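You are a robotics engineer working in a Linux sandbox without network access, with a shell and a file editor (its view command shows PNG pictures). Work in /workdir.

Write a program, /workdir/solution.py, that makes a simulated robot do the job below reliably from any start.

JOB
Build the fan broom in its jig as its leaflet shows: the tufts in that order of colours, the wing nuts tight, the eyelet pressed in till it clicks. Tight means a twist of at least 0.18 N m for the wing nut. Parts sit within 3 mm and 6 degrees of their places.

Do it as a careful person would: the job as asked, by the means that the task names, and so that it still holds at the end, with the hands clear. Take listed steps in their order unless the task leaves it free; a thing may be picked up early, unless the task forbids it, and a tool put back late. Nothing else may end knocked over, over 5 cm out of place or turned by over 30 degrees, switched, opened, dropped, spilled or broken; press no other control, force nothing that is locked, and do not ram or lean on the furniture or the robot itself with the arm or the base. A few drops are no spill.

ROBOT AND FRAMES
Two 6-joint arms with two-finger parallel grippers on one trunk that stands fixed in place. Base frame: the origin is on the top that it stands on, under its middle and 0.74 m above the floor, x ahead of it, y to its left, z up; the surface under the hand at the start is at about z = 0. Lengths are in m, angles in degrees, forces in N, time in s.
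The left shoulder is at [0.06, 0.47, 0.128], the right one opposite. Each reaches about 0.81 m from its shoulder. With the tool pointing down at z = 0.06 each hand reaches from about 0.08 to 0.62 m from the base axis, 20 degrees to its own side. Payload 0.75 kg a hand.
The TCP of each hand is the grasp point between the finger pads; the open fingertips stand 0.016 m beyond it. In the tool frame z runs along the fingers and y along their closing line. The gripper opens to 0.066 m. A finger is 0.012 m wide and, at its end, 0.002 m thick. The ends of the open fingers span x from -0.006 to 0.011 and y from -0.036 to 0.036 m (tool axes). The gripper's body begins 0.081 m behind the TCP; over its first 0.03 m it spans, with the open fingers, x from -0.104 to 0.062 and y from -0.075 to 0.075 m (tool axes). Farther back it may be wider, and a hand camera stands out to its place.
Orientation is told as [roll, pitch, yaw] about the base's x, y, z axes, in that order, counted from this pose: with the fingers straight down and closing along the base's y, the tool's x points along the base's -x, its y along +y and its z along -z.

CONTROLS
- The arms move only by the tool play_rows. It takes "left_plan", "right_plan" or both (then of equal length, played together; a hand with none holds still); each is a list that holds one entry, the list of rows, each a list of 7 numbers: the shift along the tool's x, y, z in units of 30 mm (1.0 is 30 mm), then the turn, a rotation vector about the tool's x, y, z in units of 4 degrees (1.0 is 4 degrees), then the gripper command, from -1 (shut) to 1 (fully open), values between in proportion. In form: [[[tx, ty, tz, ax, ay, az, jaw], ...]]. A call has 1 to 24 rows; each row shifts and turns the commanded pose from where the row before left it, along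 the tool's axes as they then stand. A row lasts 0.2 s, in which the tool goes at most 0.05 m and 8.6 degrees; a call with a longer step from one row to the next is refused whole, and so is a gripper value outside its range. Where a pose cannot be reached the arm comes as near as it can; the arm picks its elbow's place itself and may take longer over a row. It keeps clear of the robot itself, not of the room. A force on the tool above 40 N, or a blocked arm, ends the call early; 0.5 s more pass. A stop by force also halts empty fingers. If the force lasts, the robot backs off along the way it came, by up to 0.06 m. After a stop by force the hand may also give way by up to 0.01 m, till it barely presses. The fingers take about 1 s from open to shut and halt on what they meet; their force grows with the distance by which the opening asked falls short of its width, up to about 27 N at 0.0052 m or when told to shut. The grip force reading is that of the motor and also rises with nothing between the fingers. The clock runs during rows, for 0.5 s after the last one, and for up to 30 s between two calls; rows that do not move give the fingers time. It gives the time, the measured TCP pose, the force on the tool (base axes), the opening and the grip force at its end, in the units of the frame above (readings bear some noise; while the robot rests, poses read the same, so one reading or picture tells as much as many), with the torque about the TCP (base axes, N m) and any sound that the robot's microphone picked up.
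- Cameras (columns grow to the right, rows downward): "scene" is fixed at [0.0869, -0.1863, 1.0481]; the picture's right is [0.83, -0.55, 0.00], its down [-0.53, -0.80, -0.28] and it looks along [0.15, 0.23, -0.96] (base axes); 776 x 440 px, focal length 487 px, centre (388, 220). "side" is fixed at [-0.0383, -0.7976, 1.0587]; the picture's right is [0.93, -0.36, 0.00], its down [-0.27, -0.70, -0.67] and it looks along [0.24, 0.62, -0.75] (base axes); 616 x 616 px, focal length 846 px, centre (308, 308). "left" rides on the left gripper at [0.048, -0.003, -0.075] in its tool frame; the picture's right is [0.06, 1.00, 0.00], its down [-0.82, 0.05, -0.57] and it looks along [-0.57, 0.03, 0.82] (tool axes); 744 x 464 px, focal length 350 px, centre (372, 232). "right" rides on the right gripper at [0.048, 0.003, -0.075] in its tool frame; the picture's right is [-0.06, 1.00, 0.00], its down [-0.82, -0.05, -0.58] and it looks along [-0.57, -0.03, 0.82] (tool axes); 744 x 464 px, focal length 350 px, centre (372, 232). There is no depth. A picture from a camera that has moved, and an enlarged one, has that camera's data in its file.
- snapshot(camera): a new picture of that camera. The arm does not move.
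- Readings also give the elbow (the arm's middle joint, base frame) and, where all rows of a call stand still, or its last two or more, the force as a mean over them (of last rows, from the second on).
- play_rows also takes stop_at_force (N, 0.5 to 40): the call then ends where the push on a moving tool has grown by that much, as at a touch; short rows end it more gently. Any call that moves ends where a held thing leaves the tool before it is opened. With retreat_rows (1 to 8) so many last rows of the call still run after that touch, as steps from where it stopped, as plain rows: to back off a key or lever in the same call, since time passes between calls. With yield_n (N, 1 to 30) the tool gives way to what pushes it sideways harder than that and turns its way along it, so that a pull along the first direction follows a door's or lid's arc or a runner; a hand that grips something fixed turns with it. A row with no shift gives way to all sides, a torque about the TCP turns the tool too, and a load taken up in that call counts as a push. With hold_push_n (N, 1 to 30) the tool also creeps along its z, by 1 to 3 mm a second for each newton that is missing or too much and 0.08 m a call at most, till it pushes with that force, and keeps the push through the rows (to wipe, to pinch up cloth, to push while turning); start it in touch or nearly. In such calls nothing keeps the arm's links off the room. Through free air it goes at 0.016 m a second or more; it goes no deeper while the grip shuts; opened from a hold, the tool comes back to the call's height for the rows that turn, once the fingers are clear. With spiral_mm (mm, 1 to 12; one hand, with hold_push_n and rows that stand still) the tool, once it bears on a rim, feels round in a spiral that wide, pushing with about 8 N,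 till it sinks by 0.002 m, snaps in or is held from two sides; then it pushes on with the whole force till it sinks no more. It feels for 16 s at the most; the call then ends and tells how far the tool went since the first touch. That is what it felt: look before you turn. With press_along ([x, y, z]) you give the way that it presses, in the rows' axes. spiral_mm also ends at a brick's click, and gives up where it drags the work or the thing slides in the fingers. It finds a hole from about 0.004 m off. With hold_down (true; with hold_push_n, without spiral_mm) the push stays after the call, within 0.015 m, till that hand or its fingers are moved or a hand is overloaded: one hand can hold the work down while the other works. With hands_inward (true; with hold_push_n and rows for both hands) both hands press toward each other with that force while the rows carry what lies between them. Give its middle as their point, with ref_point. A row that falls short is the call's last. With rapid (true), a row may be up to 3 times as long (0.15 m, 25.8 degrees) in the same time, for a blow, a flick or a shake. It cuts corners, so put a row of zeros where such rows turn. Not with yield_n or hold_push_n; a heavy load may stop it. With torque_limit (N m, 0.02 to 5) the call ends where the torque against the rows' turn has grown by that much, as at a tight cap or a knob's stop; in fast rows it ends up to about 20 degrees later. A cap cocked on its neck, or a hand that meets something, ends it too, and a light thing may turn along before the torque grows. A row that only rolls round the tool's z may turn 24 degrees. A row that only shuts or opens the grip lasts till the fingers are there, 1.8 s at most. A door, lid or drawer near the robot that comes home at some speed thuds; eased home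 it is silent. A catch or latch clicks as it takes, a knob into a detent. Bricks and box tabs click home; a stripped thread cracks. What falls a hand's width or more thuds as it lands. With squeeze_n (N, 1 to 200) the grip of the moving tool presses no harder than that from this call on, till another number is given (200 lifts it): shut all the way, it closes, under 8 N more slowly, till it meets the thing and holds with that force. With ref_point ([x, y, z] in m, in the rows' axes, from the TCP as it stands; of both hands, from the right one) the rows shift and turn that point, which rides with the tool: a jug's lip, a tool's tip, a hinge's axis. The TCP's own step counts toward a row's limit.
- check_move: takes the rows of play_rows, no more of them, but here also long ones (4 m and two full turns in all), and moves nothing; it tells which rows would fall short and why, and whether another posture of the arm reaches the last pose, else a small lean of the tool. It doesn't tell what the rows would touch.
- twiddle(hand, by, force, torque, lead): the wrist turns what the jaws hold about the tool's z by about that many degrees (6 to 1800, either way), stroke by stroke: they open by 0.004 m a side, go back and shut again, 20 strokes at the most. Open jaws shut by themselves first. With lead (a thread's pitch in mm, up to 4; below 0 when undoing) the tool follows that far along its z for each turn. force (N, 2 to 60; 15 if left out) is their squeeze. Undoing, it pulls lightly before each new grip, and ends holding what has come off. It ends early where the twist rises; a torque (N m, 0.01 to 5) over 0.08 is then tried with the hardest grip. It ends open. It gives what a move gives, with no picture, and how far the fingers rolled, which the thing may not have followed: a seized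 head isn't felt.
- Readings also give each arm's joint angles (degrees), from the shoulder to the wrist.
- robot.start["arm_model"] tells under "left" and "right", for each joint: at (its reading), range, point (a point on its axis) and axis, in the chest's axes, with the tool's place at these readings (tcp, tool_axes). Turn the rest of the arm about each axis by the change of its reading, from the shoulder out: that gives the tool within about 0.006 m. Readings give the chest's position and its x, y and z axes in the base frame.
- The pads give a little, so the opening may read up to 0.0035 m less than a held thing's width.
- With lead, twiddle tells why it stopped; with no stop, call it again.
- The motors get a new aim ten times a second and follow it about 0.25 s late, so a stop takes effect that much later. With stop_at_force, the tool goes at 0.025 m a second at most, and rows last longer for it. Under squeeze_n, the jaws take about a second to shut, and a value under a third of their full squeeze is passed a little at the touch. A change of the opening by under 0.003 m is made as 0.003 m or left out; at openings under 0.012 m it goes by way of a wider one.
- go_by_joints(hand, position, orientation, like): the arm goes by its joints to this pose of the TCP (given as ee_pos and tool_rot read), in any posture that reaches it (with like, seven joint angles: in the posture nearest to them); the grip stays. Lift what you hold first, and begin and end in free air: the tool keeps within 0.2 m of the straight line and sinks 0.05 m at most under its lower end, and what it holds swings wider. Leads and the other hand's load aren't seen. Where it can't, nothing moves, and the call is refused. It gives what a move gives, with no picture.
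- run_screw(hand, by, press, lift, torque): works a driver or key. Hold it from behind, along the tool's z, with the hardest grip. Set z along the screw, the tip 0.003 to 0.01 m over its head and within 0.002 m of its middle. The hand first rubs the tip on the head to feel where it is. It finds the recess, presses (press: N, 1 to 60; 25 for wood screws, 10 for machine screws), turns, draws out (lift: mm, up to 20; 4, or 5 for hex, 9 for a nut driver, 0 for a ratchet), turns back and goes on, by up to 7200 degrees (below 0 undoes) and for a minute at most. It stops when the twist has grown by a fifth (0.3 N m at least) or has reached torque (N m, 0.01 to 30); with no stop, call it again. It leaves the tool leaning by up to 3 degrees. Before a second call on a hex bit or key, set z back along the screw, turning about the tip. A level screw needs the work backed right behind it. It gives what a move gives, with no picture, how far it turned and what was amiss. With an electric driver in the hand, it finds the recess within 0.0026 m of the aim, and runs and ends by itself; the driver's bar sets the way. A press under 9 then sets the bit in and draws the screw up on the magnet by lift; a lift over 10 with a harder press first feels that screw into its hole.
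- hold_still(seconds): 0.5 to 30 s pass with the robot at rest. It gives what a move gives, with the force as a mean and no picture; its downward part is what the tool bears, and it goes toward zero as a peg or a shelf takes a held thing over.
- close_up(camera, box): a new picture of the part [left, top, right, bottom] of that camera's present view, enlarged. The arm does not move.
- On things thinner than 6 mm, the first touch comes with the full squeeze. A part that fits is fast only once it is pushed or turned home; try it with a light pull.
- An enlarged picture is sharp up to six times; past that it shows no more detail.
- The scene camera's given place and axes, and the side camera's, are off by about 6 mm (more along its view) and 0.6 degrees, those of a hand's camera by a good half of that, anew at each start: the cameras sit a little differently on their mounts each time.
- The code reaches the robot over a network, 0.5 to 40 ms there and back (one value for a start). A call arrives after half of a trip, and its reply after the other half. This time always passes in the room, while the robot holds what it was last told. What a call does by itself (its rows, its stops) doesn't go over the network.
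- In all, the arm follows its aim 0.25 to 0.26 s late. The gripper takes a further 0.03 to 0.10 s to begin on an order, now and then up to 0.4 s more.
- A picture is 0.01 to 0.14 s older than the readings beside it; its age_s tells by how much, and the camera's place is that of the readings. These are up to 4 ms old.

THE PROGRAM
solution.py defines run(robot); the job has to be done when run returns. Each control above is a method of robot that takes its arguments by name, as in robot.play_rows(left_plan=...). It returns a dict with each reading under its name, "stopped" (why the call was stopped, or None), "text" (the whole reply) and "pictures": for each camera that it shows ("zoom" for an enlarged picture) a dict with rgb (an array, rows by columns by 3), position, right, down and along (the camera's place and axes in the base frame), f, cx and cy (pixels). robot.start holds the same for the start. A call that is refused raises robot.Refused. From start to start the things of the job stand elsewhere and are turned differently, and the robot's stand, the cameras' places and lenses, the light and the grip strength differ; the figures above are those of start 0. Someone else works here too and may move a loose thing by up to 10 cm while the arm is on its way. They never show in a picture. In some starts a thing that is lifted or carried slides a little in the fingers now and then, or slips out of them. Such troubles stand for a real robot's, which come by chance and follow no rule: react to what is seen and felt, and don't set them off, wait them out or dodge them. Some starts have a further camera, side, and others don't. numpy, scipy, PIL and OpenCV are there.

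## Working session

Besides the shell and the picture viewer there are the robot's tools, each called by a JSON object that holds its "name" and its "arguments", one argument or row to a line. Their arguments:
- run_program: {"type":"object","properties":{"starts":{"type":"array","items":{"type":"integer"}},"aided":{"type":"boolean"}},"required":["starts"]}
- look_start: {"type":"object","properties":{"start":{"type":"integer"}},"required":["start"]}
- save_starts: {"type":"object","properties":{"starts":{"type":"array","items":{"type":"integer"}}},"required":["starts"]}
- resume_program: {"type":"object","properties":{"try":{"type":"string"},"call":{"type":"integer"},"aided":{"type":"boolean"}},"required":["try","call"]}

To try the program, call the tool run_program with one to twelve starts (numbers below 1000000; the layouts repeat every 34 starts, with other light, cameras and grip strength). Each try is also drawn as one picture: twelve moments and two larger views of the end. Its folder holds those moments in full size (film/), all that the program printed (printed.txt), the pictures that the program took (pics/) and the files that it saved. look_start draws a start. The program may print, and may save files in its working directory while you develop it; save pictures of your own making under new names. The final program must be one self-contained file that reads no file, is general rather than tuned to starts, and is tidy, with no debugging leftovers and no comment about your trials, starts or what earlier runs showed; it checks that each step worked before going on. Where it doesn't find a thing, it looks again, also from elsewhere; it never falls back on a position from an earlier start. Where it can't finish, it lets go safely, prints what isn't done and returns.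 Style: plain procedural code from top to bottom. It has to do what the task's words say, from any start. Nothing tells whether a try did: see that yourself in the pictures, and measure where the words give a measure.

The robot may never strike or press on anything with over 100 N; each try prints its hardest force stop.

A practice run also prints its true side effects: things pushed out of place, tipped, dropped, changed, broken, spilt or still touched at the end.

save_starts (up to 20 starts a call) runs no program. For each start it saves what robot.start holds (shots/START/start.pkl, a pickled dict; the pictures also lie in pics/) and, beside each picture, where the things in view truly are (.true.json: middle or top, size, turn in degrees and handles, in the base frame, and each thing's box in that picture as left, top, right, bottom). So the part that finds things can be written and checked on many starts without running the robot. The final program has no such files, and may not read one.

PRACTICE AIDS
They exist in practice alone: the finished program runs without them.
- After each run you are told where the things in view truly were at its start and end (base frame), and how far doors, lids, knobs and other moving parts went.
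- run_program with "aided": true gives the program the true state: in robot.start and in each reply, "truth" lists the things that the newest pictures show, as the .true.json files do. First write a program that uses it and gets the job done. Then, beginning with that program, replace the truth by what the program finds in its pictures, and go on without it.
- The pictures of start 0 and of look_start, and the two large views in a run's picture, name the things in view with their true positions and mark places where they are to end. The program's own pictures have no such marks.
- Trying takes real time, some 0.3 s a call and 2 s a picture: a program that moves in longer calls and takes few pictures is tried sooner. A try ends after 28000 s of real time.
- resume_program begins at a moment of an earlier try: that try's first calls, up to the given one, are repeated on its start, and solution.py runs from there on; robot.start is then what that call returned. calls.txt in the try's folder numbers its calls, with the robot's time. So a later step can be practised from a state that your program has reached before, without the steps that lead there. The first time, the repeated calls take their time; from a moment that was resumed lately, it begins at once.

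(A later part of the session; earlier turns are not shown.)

{"name": "run_program", "arguments": {
  "starts": [2,15,20,24],
  "aided": true
}}

```text
start 2: the program ran to its end; ended at 148 s after 101 calls; force stops 0; side effects: none; picture: runs/012_start2/film.png
truly, at the start (base frame, m): green bound tuft middle [0.165, -0.012, 0.007], turned 71.0 degrees; red bound tuft middle [0.493, 0.324, 0.007], turned -90.0 degrees; yellow bound tuft middle [0.097, 0.236, 0.007], turned 90.0 degrees; blue bound tuft middle [0.433, 0.265, 0.007], turned -90.0 degrees; yellow bound tuft middle [0.625, 0.323, 0.007], turned 162.0 degrees; red bound tuft middle [0.246, 0.441, 0.007], turned -149.0 degrees; green bound tuft middle [0.302, 0.213, 0.007], turned -22.0 degrees; clamp bar middle [0.273, -0.304, 0.005], turned -78.0 degrees; washer middle [0.51, -0.155, 0.013], turned -90.0 degrees; washer middle [0.51, -0.21, 0.013], turned -90.0 degrees; washer middle [0.51, -0.265, 0.013], turned -90.0 degrees; wing nut middle [0.125, -0.24, 0.007], turned 68.0 degrees; wing nut middle [0.547, -0.071, 0.007], turned 90.0 degrees; wing nut middle [0.127, -0.144, 0.007], turned -175.0 degrees; hanging eyelet middle [0.435, -0.304, 0.011], turned 136.0 degrees; broom stock middle [0.385, -0.075, 0.033], turned -90.0 degrees
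truly, at the end (base frame, m): green bound tuft middle [0.165, -0.012, 0.007], turned 71.0 degrees; red bound tuft middle [0.493, 0.324, 0.007], turned -90.0 degrees; yellow bound tuft middle [0.097, 0.236, 0.007], turned 90.0 degrees; blue bound tuft middle [0.433, 0.265, 0.007], turned -90.0 degrees; yellow bound tuft middle [0.625, 0.323, 0.007], turned 162.0 degrees; red bound tuft middle [0.246, 0.441, 0.007], turned -149.0 degrees; green bound tuft middle [0.302, 0.213, 0.007], turned -22.0 degrees; clamp bar middle [0.273, -0.304, 0.005], turned -78.0 degrees; washer middle [0.51, -0.155, 0.013], turned -90.0 degrees; washer middle [0.51, -0.21, 0.013], turned -90.0 degrees; washer middle [0.51, -0.265, 0.013], turned -90.0 degrees; wing nut middle [0.125, -0.24, 0.007], turned 68.0 degrees; wing nut middle [0.547, -0.071, 0.007], turned 90.0 degrees; wing nut middle [0.127, -0.144, 0.007], turned -175.0 degrees; hanging eyelet middle [0.435, -0.304, 0.011], turned 136.0 degrees; broom stock middle [0.385, -0.075, 0.033], turned -90.0 degrees
[26 t47 p12] [387.93 -89.38   0.08  -1.33  -0.21   0.16   2.69   0.01   1.33  -0.41   0.08   0.12   0.98  -0.37  -0.43] [190.  94.   0.   0.   0.   0.] 8
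[26 t47 p12] left [ 1.9   2.31 -5.73  0.07  0.16 -0.51]
[26 t47 p12] right [-4.9  -2.65  3.48  0.12 -0.03  0.08]
[26 t47 p12] left [-0.07 -0.73  0.14  0.01 -0.03  0.03]
[26 t47 p12] left [-0.47  0.71 -0.09  0.23  0.12  0.02]
[26 t47 p12] left [ 0.31 -0.05  0.3  -0.09  0.01 -0.08]
[26 t47 p12] left [ 0.18  0.13 -0.35  0.05 -0.04 -0.02]
[26 t47 p12] right [ 0.21  0.1  -0.04  0.03 -0.02 -0.01]
[26 t47 p12] right [-0.31  0.25 -0.02  0.08  0.02 -0.01]
[26 t47 p12] right [ 0.16 -0.35  0.31 -0.13  0.12 -0.  ]
[26 t47 p12] right [-0.11 -0.02 -0.24 -0.01 -0.02  0.03]
[65 t95 p30] tuft move err [ 0.58 -0.44 -6.26 -0.01 -1.35  0.09]
[67 t98 p31] tuft move err [ 0.31 -0.91 -4.67  0.97 -0.64  0.54]
[69 t101 p32] tuft move err [-0.17 -0.01 -2.88  0.03  0.02  0.22]
[71 t104 p33] tuft move err [-1.05 -1.38 -0.56 -0.12 -0.34 -0.05]
[74 t109 p34] nut move err [-1.09  2.91  0.08 -0.25  0.11 -0.04]
[76 t110 p35] nut move err [ 1.81  2.38  5.87 -0.46  0.41 -0.12]
[78 t114 p36] nut move err [-0.9   2.28 -3.97 -0.04 -0.65 -0.15]
[80 t116 p37] nut move err [-0.25 -1.78 -5.06  0.5  -0.21  0.13]
[82 t121 p38] washer move err [ 0.84 -1.95  0.91  0.16  0.06  0.43]
[84 t124 p39] washer move err [-1.46  0.04  3.52 -0.39  0.11  0.13]
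[86 t126 p40] washer move err [ 0.58  1.38  1.84  0.05  0.35 -0.14]
[88 t129 p41] washer move err [-1.51  0.25  2.14 -0.24  0.21 -0.13]
[90 t132 p42] nut move err [-2.22 -0.49 -4.26 -0.06 -1.05  0.14]
[92 t135 p43] nut move err [ 0.19 -3.21 -5.55  0.93 -0.49  0.38]
[94 t139 p44] bar move err [-0.06  1.05 -2.07  0.14 -0.34 -0.35]
[96 t142 p45] bar move err [-0.42 -0.92 -4.82  0.89 -0.36  0.22]
[98 t145 p46] eyelet move err [ 1.13  2.21 -0.21 -0.12  0.06  0.02]
[100 t148 p47] eyelet move err [-0.   -0.83 -2.81  0.23 -0.04  0.04]
[101 t148 p48] real 87 s, in calls 79 s

start 15: the program ran to its end; ended at 155 s after 104 calls; force stops 0; side effects: none; picture: runs/012_start15/film.png
truly, at the start (base frame, m): green bound tuft middle [0.331, 0.324, 0.007], turned -90.0 degrees; red bound tuft middle [0.214, 0.131, 0.007], turned 76.0 degrees; yellow bound tuft middle [0.143, 0.323, 0.007], turned -136.0 degrees; blue bound tuft middle [0.47, 0.246, 0.007], turned -111.0 degrees; yellow bound tuft middle [0.567, 0.369, 0.007], turned -88.0 degrees; red bound tuft middle [0.26, 0.331, 0.007], turned -88.0 degrees; green bound tuft middle [0.385, 0.324, 0.007], turned -90.0 degrees; clamp bar middle [0.161, -0.115, 0.005], turned -100.0 degrees; washer middle [0.514, -0.156, 0.013], turned -90.0 degrees; washer middle [0.512, -0.207, 0.013], turned -89.0 degrees; washer middle [0.51, -0.265, 0.013], turned -90.0 degrees; wing nut middle [0.179, -0.012, 0.007], turned 64.0 degrees; wing nut middle [0.167, -0.309, 0.007], turned -94.0 degrees; wing nut middle [0.517, -0.084, 0.007], turned 114.0 degrees; hanging eyelet middle [0.473, -0.359, 0.011], turned 6.0 degrees; broom stock middle [0.385, -0.075, 0.033], turned -90.0 degrees
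truly, at the end (base frame, m): green bound tuft middle [0.331, 0.324, 0.007], turned -90.0 degrees; red bound tuft middle [0.214, 0.131, 0.007], turned 76.0 degrees; yellow bound tuft middle [0.143, 0.323, 0.007], turned -136.0 degrees; blue bound tuft middle [0.47, 0.246, 0.007], turned -111.0 degrees; yellow bound tuft middle [0.567, 0.369, 0.007], turned -88.0 degrees; red bound tuft middle [0.26, 0.331, 0.007], turned -88.0 degrees; green bound tuft middle [0.385, 0.324, 0.007], turned -90.0 degrees; clamp bar middle [0.161, -0.115, 0.005], turned -100.0 degrees; washer middle [0.514, -0.156, 0.013], turned -90.0 degrees; washer middle [0.512, -0.207, 0.013], turned -89.0 degrees; washer middle [0.51, -0.265, 0.013], turned -90.0 degrees; wing nut middle [0.179, -0.012, 0.007], turned 64.0 degrees; wing nut middle [0.167, -0.309, 0.007], turned -94.0 degrees; wing nut middle [0.517, -0.084, 0.007], turned 114.0 degrees; hanging eyelet middle [0.473, -0.359, 0.011], turned 6.0 degrees; broom stock middle [0.385, -0.075, 0.033], turned -90.0 degrees
[27 t53 p12] [388.61 -90.85   0.07  -1.03  -0.14  -0.15   2.73  -0.04   0.45  -1.48  -0.2    0.36   2.91  -0.33   1.63] [198.  94.   0.   0.   0.   0.] 8
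[27 t53 p12] left [-3.78 -0.26  4.24 -0.25 -0.23  0.04]
[27 t53 p12] right [-1.93  0.94 -1.91  0.15 -0.12  0.31]
[27 t53 p12] left [-1.69  0.33 -0.53  0.22 -0.19  0.03]
[27 t53 p12] left [ 0.68 -1.6   1.45 -0.26  0.16  0.34]
[27 t53 p12] left [ 1.9  -0.22  0.03 -0.18 -0.3  -0.16]
[27 t53 p12] left [-0.56  0.8  -0.28  0.19 -0.12 -0.02]
[27 t53 p12] right [-0.13  0.15  0.15 -0.04 -0.03 -0.02]
[27 t53 p12] right [-0.03 -0.51 -0.13  0.   -0.02 -0.01]
[27 t53 p12] right [ 0.19  0.4   0.06 -0.03  0.13 -0.02]
[27 t53 p12] right [-0.02  0.03 -0.08 -0.03  0.03  0.01]
[68 t102 p31] tuft move err [-0.29 -2.1   0.43 -0.24 -0.03  0.22]
[70 t104 p32] tuft move err [-0.78 -0.54  3.72 -0.29  0.09  0.3 ]
[72 t108 p33] tuft move err [-1.4   1.3  -3.77  0.07 -1.06  0.05]
[74 t110 p34] tuft move err [ 0.06 -0.22 -4.57  0.72 -0.16  0.19]
[75 t110 p35] no pose leaflet [679.   1. 133.]
[75 t110 p35] no pose leaflet [679.   1. 133.]
[77 t116 p35] nut move err [ 0.55  2.75  0.05  0.1  -0.05 -0.45]
[79 t119 p36] nut move err [-1.59 -0.02  0.56 -0.17 -0.16  0.08]
[81 t124 p37] nut move err [ 0.93  4.07  0.72 -0.21 -0.15  0.31]
[83 t125 p38] nut move err [-1.27  1.79  0.24 -0.13 -0.04 -0.1 ]
[85 t130 p39] bar move err [ 0.17  0.37 -1.09  0.08 -0.04 -0.15]
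[87 t133 p40] bar move err [-0.85 -0.63 -3.1   0.35 -0.18  0.15]
[89 t136 p41] washer move err [ 3.2  -0.44  0.56 -0.33  0.36  0.26]
[91 t138 p42] washer move err [-1.14  1.01  4.5  -0.43 -0.06 -0.12]
[93 t140 p43] washer move err [ 1.78  0.45  4.71 -0.04  0.87  0.02]
[95 t143 p44] washer move err [-1.33  0.99  2.41 -0.16 -0.04  0.03]
[97 t146 p45] nut move err [-0.42 -0.32 -4.49 -0.13 -1.07 -0.32]
[99 t149 p46] nut move err [-0.25 -1.44 -5.27  1.   -0.42  0.26]
[101 t153 p47] eyelet move err [ 1.6  -0.67 -0.41 -0.2   0.05  0.02]
[103 t155 p48] eyelet move err [-0.3  -0.25 -0.84  0.23 -0.    0.1 ]
[104 t155 p49] real 89 s, in calls 81 s

start 20: the program ran to its end; ended at 155 s after 100 calls; force stops 0; side effects: none; picture: runs/012_start20/film.png
truly, at the start (base frame, m): green bound tuft middle [0.059, 0.277, 0.007], turned 90.0 degrees; red bound tuft middle [0.443, 0.274, 0.007], turned -90.0 degrees; yellow bound tuft middle [0.129, 0.216, 0.007], turned -93.0 degrees; blue bound tuft middle [0.357, 0.307, 0.007], turned -87.0 degrees; yellow bound tuft middle [0.535, 0.285, 0.007], turned -98.0 degrees; red bound tuft middle [0.273, 0.267, 0.007], turned 72.0 degrees; green bound tuft middle [0.298, 0.144, 0.007], turned 178.0 degrees; clamp bar middle [0.36, -0.477, 0.005], turned -6.0 degrees; washer middle [0.46, -0.205, 0.013], turned -90.0 degrees; washer middle [0.46, -0.26, 0.013], turned -90.0 degrees; washer middle [0.46, -0.315, 0.013], turned -90.0 degrees; wing nut middle [0.092, 0.059, 0.007], turned -136.0 degrees; wing nut middle [0.267, -0.339, 0.007], turned -39.0 degrees; wing nut middle [0.061, -0.068, 0.007], turned -39.0 degrees; hanging eyelet middle [0.115, -0.164, 0.011], turned -121.0 degrees; broom stock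 middle [0.335, -0.125, 0.033], turned -90.0 degrees
truly, at the end (base frame, m): green bound tuft middle [0.059, 0.277, 0.007], turned 90.0 degrees; red bound tuft middle [0.443, 0.274, 0.007], turned -90.0 degrees; yellow bound tuft middle [0.129, 0.216, 0.007], turned -93.0 degrees; blue bound tuft middle [0.357, 0.307, 0.007], turned -87.0 degrees; yellow bound tuft middle [0.535, 0.285, 0.007], turned -98.0 degrees; red bound tuft middle [0.273, 0.267, 0.007], turned 72.0 degrees; green bound tuft middle [0.298, 0.144, 0.007], turned 178.0 degrees; clamp bar middle [0.36, -0.477, 0.005], turned -6.0 degrees; washer middle [0.46, -0.205, 0.013], turned -90.0 degrees; washer middle [0.46, -0.26, 0.013], turned -90.0 degrees; washer middle [0.46, -0.315, 0.013], turned -90.0 degrees; wing nut middle [0.092, 0.059, 0.007], turned -136.0 degrees; wing nut middle [0.267, -0.339, 0.007], turned -39.0 degrees; wing nut middle [-0.008, -0.083, 0.006], turned -27.0 degrees; hanging eyelet middle [0.115, -0.164, 0.011], turned -121.0 degrees; top flange middle [0.325, -0.74, 0.009], turned -90.0 degrees
[27 t53 p12] [ 331.06 -139.16   -0.66    1.1     0.47   -0.3    -3.08    0.46    3.07   -0.46   -0.05    0.05    1.11    0.94    0.33] [202.  28.   0.   0.   0.   0.] 8
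[27 t53 p12] left [-0.38 -1.13 -0.76 -0.08  0.02 -0.21]
[27 t53 p12] right [-2.2   0.53  0.7   0.12  0.1   0.12]
[27 t53 p12] left [ 0.33 -0.07  0.18  0.04 -0.01 -0.  ]
[27 t53 p12] left [ 0.07  0.45 -0.32 -0.24  0.23 -0.08]
[27 t53 p12] left [-0.46 -0.14 -0.06  0.04  0.03 -0.04]
[27 t53 p12] left [ 0.02 -0.02  0.21  0.02  0.03  0.05]
[27 t53 p12] right [ 0.01 -0.06 -0.   -0.01 -0.01  0.05]
[27 t53 p12] right [ 0.69  0.02 -0.06  0.1  -0.01 -0.04]
[27 t53 p12] right [-0.68  0.21 -0.03  0.03  0.08 -0.05]
[27 t53 p12] right [-0.   -0.33  0.02 -0.06 -0.06  0.04]
[64 t102 p29] tuft move err [ 1.78 -1.07 -0.23  0.   -0.5   0.27]
[66 t105 p30] tuft move err [ 1.19  1.12 -3.66  0.57 -0.26  0.23]
[68 t107 p31] tuft move err [ 2.11 -0.14  0.24 -0.21  0.11 -0.1 ]
[70 t110 p32] tuft move err [-0.84  0.51  1.82 -0.18 -0.18 -0.09]
[72 t114 p33] nut move err [-0.96 -2.73 -1.44 -0.12 -0.17  0.19]
[74 t115 p34] nut move err [ 0.24 -0.89 -1.8   0.17 -0.15  0.14]
[77 t123 p35] nut move err [-1.33  0.26 -2.35  0.14  0.09  0.11]
[79 t124 p36] nut move err [-1.52  0.85 -1.36  0.03  0.08  0.22]
[81 t127 p37] eyelet move err [-1.57  0.95 -5.06  0.17 -0.67 -0.13]
[83 t130 p38] eyelet move err [-0.03 -1.47 -5.36  0.56 -0.11  0.29]
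[85 t134 p39] washer move err [ 1.21 -1.81  0.14  0.24  0.03  0.07]
[87 t137 p40] washer move err [ 0.63 -0.28 -0.24 -0.21 -0.09  0.07]
[89 t140 p41] washer move err [ 0.21 -0.45  1.51  0.18  0.03 -0.07]
[91 t142 p42] washer move err [ 1.6   0.66 -0.88 -0.23  0.05  0.2 ]
[93 t145 p43] nut move err [-0.15 -0.45 -3.71  0.17 -1.07  0.05]
[95 t148 p44] nut move err [ 1.79 -1.32 -5.    0.65 -0.06  0.34]
[97 t152 p45] bar move err [ 0.08 -1.06 -2.32  0.08 -0.07  0.05]
[99 t155 p46] bar move err [ 2.05 -0.06 -5.05  0.68 -0.16  0.17]
[100 t155 p47] real 90 s, in calls 81 s

start 24: the program ran to its end; ended at 143 s after 98 calls; force stops 0; side effects: none; picture: runs/012_start24/film.png
truly, at the start (base frame, m): green bound tuft middle [0.252, 0.372, 0.007], turned -83.0 degrees; red bound tuft middle [0.457, 0.18, 0.007], turned -167.0 degrees; yellow bound tuft middle [0.085, 0.315, 0.007], turned -168.0 degrees; blue bound tuft middle [0.455, 0.352, 0.007], turned -96.0 degrees; yellow bound tuft middle [0.606, 0.357, 0.007], turned -179.0 degrees; red bound tuft middle [0.122, 0.056, 0.007], turned 91.0 degrees; green bound tuft middle [0.358, 0.334, 0.007], turned -118.0 degrees; clamp bar middle [0.187, -0.311, 0.005], turned -125.0 degrees; washer middle [0.51, -0.155, 0.013], turned -90.0 degrees; washer middle [0.511, -0.206, 0.013], turned -86.0 degrees; washer middle [0.51, -0.265, 0.013], turned -90.0 degrees; wing nut middle [0.191, -0.107, 0.007], turned 131.0 degrees; wing nut middle [0.222, -0.04, 0.007], turned -19.0 degrees; wing nut middle [0.141, -0.167, 0.007], turned 72.0 degrees; hanging eyelet middle [0.545, 0.049, 0.011], turned -64.0 degrees; broom stock middle [0.385, -0.075, 0.033], turned -90.0 degrees
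truly, at the end (base frame, m): green bound tuft middle [0.252, 0.372, 0.007], turned -83.0 degrees; red bound tuft middle [0.457, 0.18, 0.007], turned -167.0 degrees; yellow bound tuft middle [0.085, 0.315, 0.007], turned -168.0 degrees; blue bound tuft middle [0.455, 0.352, 0.007], turned -96.0 degrees; yellow bound tuft middle [0.606, 0.357, 0.007], turned -179.0 degrees; red bound tuft middle [0.122, 0.056, 0.007], turned 91.0 degrees; green bound tuft middle [0.358, 0.334, 0.007], turned -118.0 degrees; clamp bar middle [0.187, -0.311, 0.005], turned -125.0 degrees; washer middle [0.51, -0.155, 0.013], turned -90.0 degrees; washer middle [0.511, -0.206, 0.013], turned -86.0 degrees; washer middle [0.51, -0.265, 0.013], turned -90.0 degrees; wing nut middle [0.191, -0.107, 0.007], turned 131.0 degrees; wing nut middle [0.222, -0.04, 0.007], turned -19.0 degrees; wing nut middle [0.141, -0.167, 0.007], turned 72.0 degrees; hanging eyelet middle [0.545, 0.049, 0.011], turned -64.0 degrees; broom stock middle [0.385, -0.075, 0.033], turned -90.0 degrees
[26 t47 p12] [382.23 -89.69   0.44  -1.12  -0.22   0.31   2.72   1.25  -2.02   0.23   0.02  -0.06  -0.38   0.73   1.  ] [190.  94.   0.   0.   0.   0.] 8
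[26 t47 p12] left [ 1.61 -2.14 -1.66  0.03  0.05 -0.1 ]
[26 t47 p12] right [ 2.78  0.45 -2.24  0.23 -0.03 -0.09]
[26 t47 p12] left [ 0.24 -0.13  0.29  0.03 -0.05  0.02]
[26 t47 p12] left [ 0.3  -0.69 -0.47  0.16 -0.    0.07]
[26 t47 p12] left [-0.42  0.69  0.19 -0.13  0.31 -0.12]
[26 t47 p12] left [-0.16  0.15 -0.02  0.06  0.01  0.02]
[26 t47 p12] right [ 0.09  0.17 -0.15  0.02 -0.05  0.  ]
[26 t47 p12] right [ 0.07 -0.04  0.42  0.21  0.04 -0.03]
[26 t47 p12] right [-0.11  0.03  0.06 -0.19  0.2  -0.02]
[26 t47 p12] right [-0.05 -0.18 -0.21 -0.05 -0.04  0.04]
[65 t93 p30] tuft move err [ 1.12  0.36 -5.2  -0.19 -1.16 -0.19]
[67 t96 p31] tuft move err [ 0.88 -0.73 -5.2   1.11 -0.63  0.11]
[69 t99 p32] tuft move err [-1.65 -0.09  1.49 -0.22 -0.2  -0.26]
[71 t101 p33] tuft move err [1.1  0.95 1.02 0.1  0.03 0.12]
[72 t101 p34] no pose eyelet [545.  49.  11.]
[72 t101 p34] no pose eyelet [545.  49.  11.]
[74 t107 p34] nut move err [-0.16  2.59 -0.02 -0.02 -0.04 -0.03]
[77 t113 p35] nut move err [ 0.9  -0.45  0.64  0.02 -0.04  0.42]
[79 t116 p36] nut move err [-1.21  1.02 -0.83 -0.12 -0.19  0.23]
[81 t119 p37] nut move err [-0.89 -1.65 -1.3   0.38 -0.24  0.09]
[83 t123 p38] washer move err [ 2.21 -0.47  1.88 -0.36  0.08  0.55]
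[85 t125 p39] washer move err [-1.19  0.14  5.57 -0.53  0.04  0.07]
[87 t128 p40] nut move err [-3.41  0.24 -2.04 -0.2  -0.49 -0.03]
[89 t130 p41] nut move err [-1.2  -2.82 -3.61  0.44 -0.33  0.44]
[91 t134 p42] washer move err [ 1.43 -1.56  3.11 -0.13  0.11  0.46]
[93 t137 p43] washer move err [-1.44  0.94  4.7  -0.45 -0.15  0.18]
[95 t140 p44] bar move err [-1.64  2.09 -6.63 -0.24 -1.3   0.38]
[97 t143 p45] bar move err [-0.78 -0.4  -4.41  0.87 -0.43  0.28]
[98 t143 p46] real 83 s, in calls 75 s
```

```bash
cd /workdir; ls; wc -l src/*.py dev/*.py exp/*.py
```

```text
dev
exp
pics
runs
shots
solution.py
src
start0
viz
   81 src/a_base.py
   72 src/b_models.py
  183 src/c_vision.py
  253 src/d_arm.py
  186 src/e_calib.py
   49 src/f_search.py
   39 dev/ba.py
   15 dev/build.py
   36 dev/exp_base.py
   17 dev/fit1.py
   12 dev/fit2.py
   27 dev/fit3.py
   27 dev/hook.py
   26 dev/kin.py
   29 dev/lib.py
   14 dev/mont.py
  122 dev/track0.py
   17 dev/truth.py
   22 dev/util.py
   30 exp/cal.py
   28 exp/data.py
 1285 total
```

```bash
cd /workdir; cat src/a_base.py src/b_models.py src/c_vision.py
```

```text
"""Builds the fan broom in its jig. Lengths are in mm, angles in degrees, poses are 4 x 4 matrices."""
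import itertools

import cv2
import numpy as np
from numpy.linalg import inv, norm
from scipy.optimize import least_squares
from scipy.spatial import ConvexHull
from scipy.spatial.transform import Rotation

HANDS = ('left', 'right')
ARM = {hand: {} for hand in HANDS}
ROOM = {}


class Trouble(Exception):
    """A step that did not work."""


# ---------------------------------------------------------------- geometry

def shift(x=0., y=0., z=0.):
    pose = np.eye(4)
    pose[:3, 3] = x, y, z
    return pose


def turn(axis, angle):
    i, j = {'x': (1, 2), 'y': (2, 0), 'z': (0, 1)}[axis]
    pose = np.eye(4)
    pose[i, i] = pose[j, j] = np.cos(np.radians(angle))
    pose[j, i] = np.sin(np.radians(angle))
    pose[i, j] = -pose[j, i]
    return pose


def twist(vector):
    """The pose for three shifts and a rotation vector."""
    pose = shift(*vector[:3])
    pose[:3, :3] = cv2.Rodrigues(np.radians(np.array(vector[3:], float)))[0]
    return pose


def untwist(pose):
    return np.r_[pose[:3, 3], Rotation.from_matrix(pose[:3, :3]).as_rotvec(degrees=True)]


def apply(pose, points):
    return np.asarray(points, float) @ pose[:3, :3].T + pose[:3, 3]


def flat(x, y, yaw, z=0.):
    return shift(x, y, z) @ turn('z', yaw)


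def heading(pose):
    return np.degrees(np.arctan2(pose[1, 0], pose[0, 0]))


def lean(pose):
    return np.degrees(np.arccos(min(1., abs(pose[2, 2]))))


def wrap(angle, period=360.):
    return (angle + period / 2) % period - period / 2


def apart(first, second):
    return norm(first[:2, 3] - second[:2, 3])


def polar(radius, angle):
    """A point of the fan; the angle counts from its middle line."""
    return radius * np.sin(np.radians(angle)), radius * np.cos(np.radians(angle))


def pointing(yaw, pitch=0., roll=0.):
    """The tool pointing down; a positive pitch leans it away from its camera."""
    return turn('z', yaw) @ turn('y', pitch) @ turn('x', roll) @ turn('y', 180)


# ---------------------------------------------------------------- shapes of the things

TABLE, WOOD, BROWN, RED, STEEL, BLACK, UNSURE = range(7)
TINTS = np.array([(0, 0, 0), (.17, .36, 0), (.38, .25, 0), (.85, .06, 0), (0, -.03, 0), (0, 0, -.6), (0, 0, 0)])
PLATE = [(35, -110), (125, 60), (163.25, 169.05), (64.7, 241.5)]
PLATE += [(-x, y) for x, y in PLATE[::-1]]
STUDS = [polar(112, 47.5), (0, 83), polar(112, -47.5)]
STUD_TOP, FAN_TOP, HANDLE_TOP = 55., 33.7, 30.
EYE_HOLE = (0, -85)
SLOT_PITCH = 12


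def prism(outline, bottom, top):
    return np.array([(x, y, z) for z in (bottom, top) for x, y in outline], float)


def circle(radius, middle=(0, 0), corners=16):
    return np.array([polar(radius, angle) for angle in np.arange(corners) * 360 / corners]) + middle


def block(x0, x1, y0, y1, bottom, top):
    return prism([(x0, y0), (x1, y0), (x1, y1), (x0, y1)], bottom, top)


def lathed(profile, middle=(0, 0), corners=16):
    """A round body from (radius, height) pairs."""
    return np.array([(x, y, z) for radius, z in profile for x, y in circle(radius, middle, corners)])


def arc(inner, outer, half, bottom, top, pieces):
    angles = np.linspace(-half, half, pieces + 1)
    return [prism([polar(inner, a), polar(outer, a), polar(outer, b), polar(inner, b)], bottom, top)
            for a, b in zip(angles, angles[1:])]


def make_model(solids, spacing):
    """Faces and evenly spaced edge points of a list of convex (corners, material) solids."""
    planes, points, tangents = [], [], []
    for corners, material in solids:
        hull = ConvexHull(corners)
        planes.append(hull.equations[np.unique(hull.equations.round(3) + 0., axis=0, return_index=True)[1]])
        for face, neighbours in enumerate(hull.neighbors if material != UNSURE else []):
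            for k, other in enumerate(neighbours):
                if other > face and hull.equations[face, :3] @ hull.equations[other, :3] < .9999:
                    start, end = corners[np.delete(hull.simplices[face], k)]
                    count = max(1, round(norm(end - start) / spacing))
                    points += [start + (end - start) * (i + .5) / count for i in range(count)]
                    tangents += [(end - start) / norm(end - start)] * count
    return dict(planes=np.vstack(planes).astype(np.float32), firsts=np.cumsum([0] + [len(p) for p in planes[:-1]]),
                materials=np.array([material for _, material in solids]), points=np.array(points),
                tangents=np.array(tangents), corners=np.vstack([corners for corners, _ in solids]))


def slot_wall(slot, side, radius):
    return apply(turn('z', -slot * SLOT_PITCH), [8 * side, np.sqrt(radius ** 2 - 64), 0])[:2]


def jig_solids():
    stock = arc(73, 95, 54, 12, FAN_TOP, 12) + arc(94, 130, 54, 12, 20, 12)
    stock += [block(-13, 13, -70, 76, 12, HANDLE_TOP), block(-15, 15, -100, -70, 12, HANDLE_TOP)]
    stock += [prism([slot_wall(k, 1, 94), slot_wall(k, 1, 129.7), slot_wall(k + 1, -1, 129.7),
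                     slot_wall(k + 1, -1, 94)], 12, 30.6) for k in range(-3, 3)]
    wood = [prism(PLATE, 0, 12), block(-15, 15, -110, -100.5, 12, 23.4)] + arc(200, 215, 43, 12, 22, 10)
    steel = [lathed([(2.95, FAN_TOP), (2.95, STUD_TOP - 1.5), (2, STUD_TOP)], stud, 12) for stud in STUDS]
    for side in (-1, 1):
        stock.append(prism([slot_wall(3 * side, side, 94), slot_wall(3 * side, side, 129.2), polar(130, 45 * side),
                            polar(130, 54 * side), polar(94, 54 * side)], 12, FAN_TOP))
        wood += [block(14 * side, 27 * side, y - 12.5, y + 12.5, 12, 23.4) for y in (22.5, -47.5)]
        steel += [prism(circle(4.3, (70 * side, 20), 12), 12, 13), prism(circle(4.3, (102.5 * side, 89.1), 12), 12, 24)]
    return [(s, BROWN) for s in stock] + [(s, WOOD) for s in wood] + [(s, STEEL) for s in steel]


# ---------------------------------------------------------------- pictures and edge fitting

def given_pose(raw):
    """The camera's pose as the robot tells it."""
    pose = shift(*np.array(raw['position']) * 1000)
    pose[:3, :3] = Rotation.from_matrix(np.array([raw['right'], raw['down'], raw['along']]).T).as_matrix()
    return pose


def picture(raw, pose):
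    rgb = np.asarray(raw['rgb'], np.float32)
    tint = tint_of(rgb[::4, ::4]).reshape(-1, 2)
    plain = tint[(np.abs(tint).max(1) < .25) & (rgb[::4, ::4].min(2).ravel() > 60)]
    cast = np.median(plain, 0) if len(plain) > 500 else np.zeros(2)
    rgb = rgb * np.exp([-cast[0], 0, cast[1]]).astype(np.float32)
    return dict(rgb=rgb, f=raw['f'], centre=np.array([raw['cx'], raw['cy']]), pose=pose,
                free=np.ones(rgb.shape[:2], np.uint8))


def tint_of(rgb):
    """Red against green and green against blue, which shade hardly changes."""
    return -np.diff(np.log(rgb + 12), axis=-1)


def project(pic, points, pose=np.eye(4)):
    seen = apply(inv(pic['pose']) @ pose, points)
    return pic['f'] * seen[..., :2] / np.maximum(seen[..., 2:], 1) + pic['centre'], seen[..., 2]


def sample(image, pixels, border=cv2.BORDER_REPLICATE):
    pixels = (pixels - .5).astype(np.float32)
    return cv2.remap(image, pixels[..., 0], pixels[..., 1], cv2.INTER_LINEAR, borderMode=border)


def in_view(pic, pixels):
    height, width = pic['free'].shape
    inside = (pixels > 3).all(-1) & (pixels < (width - 3, height - 3)).all(-1)
    u, v = np.moveaxis(np.where(inside[..., None], pixels, 0).astype(int), -1, 0)
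    return inside & (pic['free'][v, u] > 0)


def top_view(pic, area, height, cell):
    """The level plane at this height over (x0, x1, y0, y1): colours, what is in view, and each cell's place."""
    x, y = np.meshgrid(np.arange(area[0], area[1], cell), np.arange(area[2], area[3], cell))
    places = np.stack([x, y, np.full(x.shape, height)], -1)
    pixels, depth = project(pic, places)
    seen = in_view(pic, pixels) & (depth > 20)
    coarse = cell * pic['f'] / np.median(depth[seen]) if seen.any() else 1
    rgb = cv2.GaussianBlur(pic['rgb'], (0, 0), .4 * coarse) if coarse > 1.3 else pic['rgb']
    return sample(rgb, np.clip(pixels, -9, 9999)), seen, places


def first_hit(model, pic, pose, pixels):
    """Material and depth of the model at these pixels."""
    camera = inv(pose) @ pic['pose']
    rays = np.c_[(pixels - pic['centre']) / pic['f'], np.ones(len(pixels))] @ camera[:3, :3].T
    gap = -(model['planes'][:, :3] @ camera[:3, 3] + model['planes'][:, 3]).astype(np.float32)
    slope = rays.astype(np.float32) @ model['planes'][:, :3].T
    depth = gap / np.where(slope == 0, 1e-9, slope)
    enter = np.maximum.reduceat(np.where(slope < 0, depth, -np.inf), model['firsts'], axis=1)
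    leave = np.minimum.reduceat(np.where(slope >= 0, depth, np.inf), model['firsts'], axis=1)
    enter = np.where((enter < leave) & (enter > 0), enter, np.inf)
    nearest = enter.min(1)
    return np.where(np.isfinite(nearest), model['materials'][enter.argmin(1)], TABLE), nearest


def outline(model, pic, pose):
    """The model's visible edge points between two materials, with their normals and steps of tint."""
    pixels, depth = project(pic, model['points'], pose)
    along = project(pic, model['points'] + .1 * model['tangents'], pose)[0] - pixels
    length = norm(along, axis=1)
    keep = np.flatnonzero((depth > 20) & in_view(pic, pixels) & (length * depth > .035 * pic['f']))
    normals = along[keep, ::-1] * (1, -1) / length[keep, None]
    if not len(keep):
        return np.zeros((0, 3)), normals, normals
    (before, near), (after, far) = (first_hit(model, pic, pose, pixels[keep] + normals * s) for s in (-.05, .05))
    good = (before != after) & (before != UNSURE) & (after != UNSURE)
    good &= np.abs(np.minimum(near, far) - depth[keep]) < 1.2
    keep, normals, before, after = keep[good], normals[good], before[good], after[good]
    good = np.ones(len(keep), bool)
    for material, s in ((before, -2.5), (after, 2.5)) if len(keep) else ():
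        good &= first_hit(model, pic, pose, pixels[keep] + normals * s)[0] == material
    return model['points'][keep[good]], normals[good], (TINTS[after] - TINTS[before])[good]


def find_edges(pic, pixels, normals, steps, reach):
    """How far along each normal the picture has its edge, and whether it has one."""
    offsets = np.arange(-reach - 4, reach + 4.1, .5)
    line = pixels[:, None] + normals[:, None] * offsets[:, None]
    across = (normals[:, ::-1] * (1, -1))[:, None]
    profile = np.mean([sample(pic['rgb'], line + across * s) for s in (-1.5, -.5, .5, 1.5)], 0)
    slope = np.pad(norm(profile[:, 2:] - profile[:, :-2], axis=2), ((0, 0), (1, 1)))
    size = norm(steps, axis=1)
    colours = np.dstack([tint_of(profile), np.log(profile[..., 1] + 12)])
    summed = np.cumsum((colours * (steps / np.maximum(size, .01)[:, None] ** 2)[:, None]).sum(2), 1)
    j = np.arange(8, len(offsets) - 8)
    tinted = np.minimum((summed[:, j + 6] - summed[:, j + 1] - summed[:, j - 2] + summed[:, j - 7]) / 5, 1)
    plain = slope[:, j] / (slope[:, j] + 12)
    strength = np.where((size > .1)[:, None], tinted, plain)
    best = (strength * np.exp(-.5 * (offsets[j] / (.9 * reach)) ** 2)).argmax(1)
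    rows = np.arange(len(best))[:, None]
    found = strength[rows[:, 0], best] > .3
    peak = j[best] - 3 + slope[rows, j[best, None] + np.arange(-3, 4)].argmax(1)
    weights = slope[rows, peak[:, None] + np.arange(-2, 3)] ** 2
    return offsets[peak] + .5 * weights @ np.arange(-2, 3) / (weights.sum(1) + 1e-6), found


def fit_model(model, pics, guess, doubt, reaches, edges=outline):
    """Move the model onto the pictures' edges, held to the guess by its doubt along and about its own axes.

    Gives the pose, the share of the outline that fits, the number of fitting points and the spread left.
    """
    move, doubt = np.zeros(6), np.array(doubt, float)
    for reach in reaches:
        pose, marks, expected = guess @ twist(move), [], 0
        for pic in pics:
            points, normals, steps = edges(model, pic, pose)
            expected += len(points)
            if len(points):
                pixels = project(pic, points, pose)[0]
                offsets, found = find_edges(pic, pixels, normals, steps, reach)
                marks.append((pic, points[found], normals[found], (pixels + normals * offsets[:, None])[found]))

        def misfit(vector):
            return np.concatenate([((project(pic, points, guess @ twist(vector))[0] - aims) * normals).sum(1)
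                                   for pic, points, normals, aims in marks])

        if sum(len(mark[1]) for mark in marks) < 8:
            return guess, 0., 0, doubt
        for k in range(6):
            error = misfit(move)
            slopes = np.array([(misfit(move + e * 1e-3) - error) * 1e3 for e in np.eye(6)]).T
            scale = max(.5, reach / 2 * .6 ** k)
            weights = 1 / (1 + (error / scale) ** 2) / (2 * scale) ** 2
            stiffness = slopes.T @ (slopes * weights[:, None]) + np.diag(doubt ** -2)
            move = move - np.linalg.solve(stiffness, slopes.T @ (weights * error) + move / doubt ** 2)
    fitting = int((np.abs(misfit(move)) < 1.).sum())
    return guess @ twist(move), fitting / expected, fitting, np.sqrt(np.diag(inv(stiffness)))


def best_matches(layers, stencil, yaws):
    """For each cell, the best correlation of the layers with the stencil of each yaw, and that yaw."""
    best, best_yaw = np.full(layers[0].shape, -np.inf, np.float32), np.zeros(layers[0].shape)
    for yaw in yaws:
        score = sum(cv2.filter2D(np.float32(layer), -1, np.float32(kernel), borderType=cv2.BORDER_CONSTANT)
                    for layer, kernel in zip(layers, stencil(yaw)))
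        best_yaw[score > best] = yaw
        best = np.maximum(best, score)
    return best, best_yaw


def paint(solids, pose, radius, cell):
    """The footprint of convex solids in a square of cells about the origin."""
    half = int(radius / cell)
    image = np.zeros((2 * half + 1, 2 * half + 1), np.uint8)
    for corners in solids:
        cells = (apply(pose, corners)[:, :2] / cell + half) * 16
        cv2.fillConvexPoly(image, cv2.convexHull(cells.round().astype(np.int32)), 1, shift=4)
    return image.astype(np.float32)


def likeness(rgb, material, width=.11):
    return np.exp(-.5 * (norm(tint_of(rgb) - TINTS[material, :2], axis=-1) / width) ** 2)


def spot_jig(pic, area, yaws):
    """The jig's rough pose from its two wood colours, and how much of it matches."""
    rgb, seen, places = top_view(pic, area, 20, 4)
    wood, brown = likeness(rgb, WOOD) * seen, likeness(rgb, BROWN) * seen
    stock = [corners for corners, material in jig_solids() if material == BROWN]
    plate = [prism(PLATE, 0, 1)]

    def stencil(yaw):
        pose = turn('z', yaw) @ shift(0, -80)
        inner, whole = paint(stock, pose, 230, 4), paint(plate, pose, 230, 4)
        around = cv2.dilate(whole, np.ones((13, 13))) - whole
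        return (whole - 3 * inner - around) / whole.sum(), (3 * inner - .5 * whole - .5 * around) / whole.sum()

    score, yaw = best_matches((wood, brown), stencil, yaws)
    cell = np.unravel_index(score.argmax(), score.shape)
    return flat(*places[cell][:2], yaw[cell]) @ shift(0, -80), score[cell]
```

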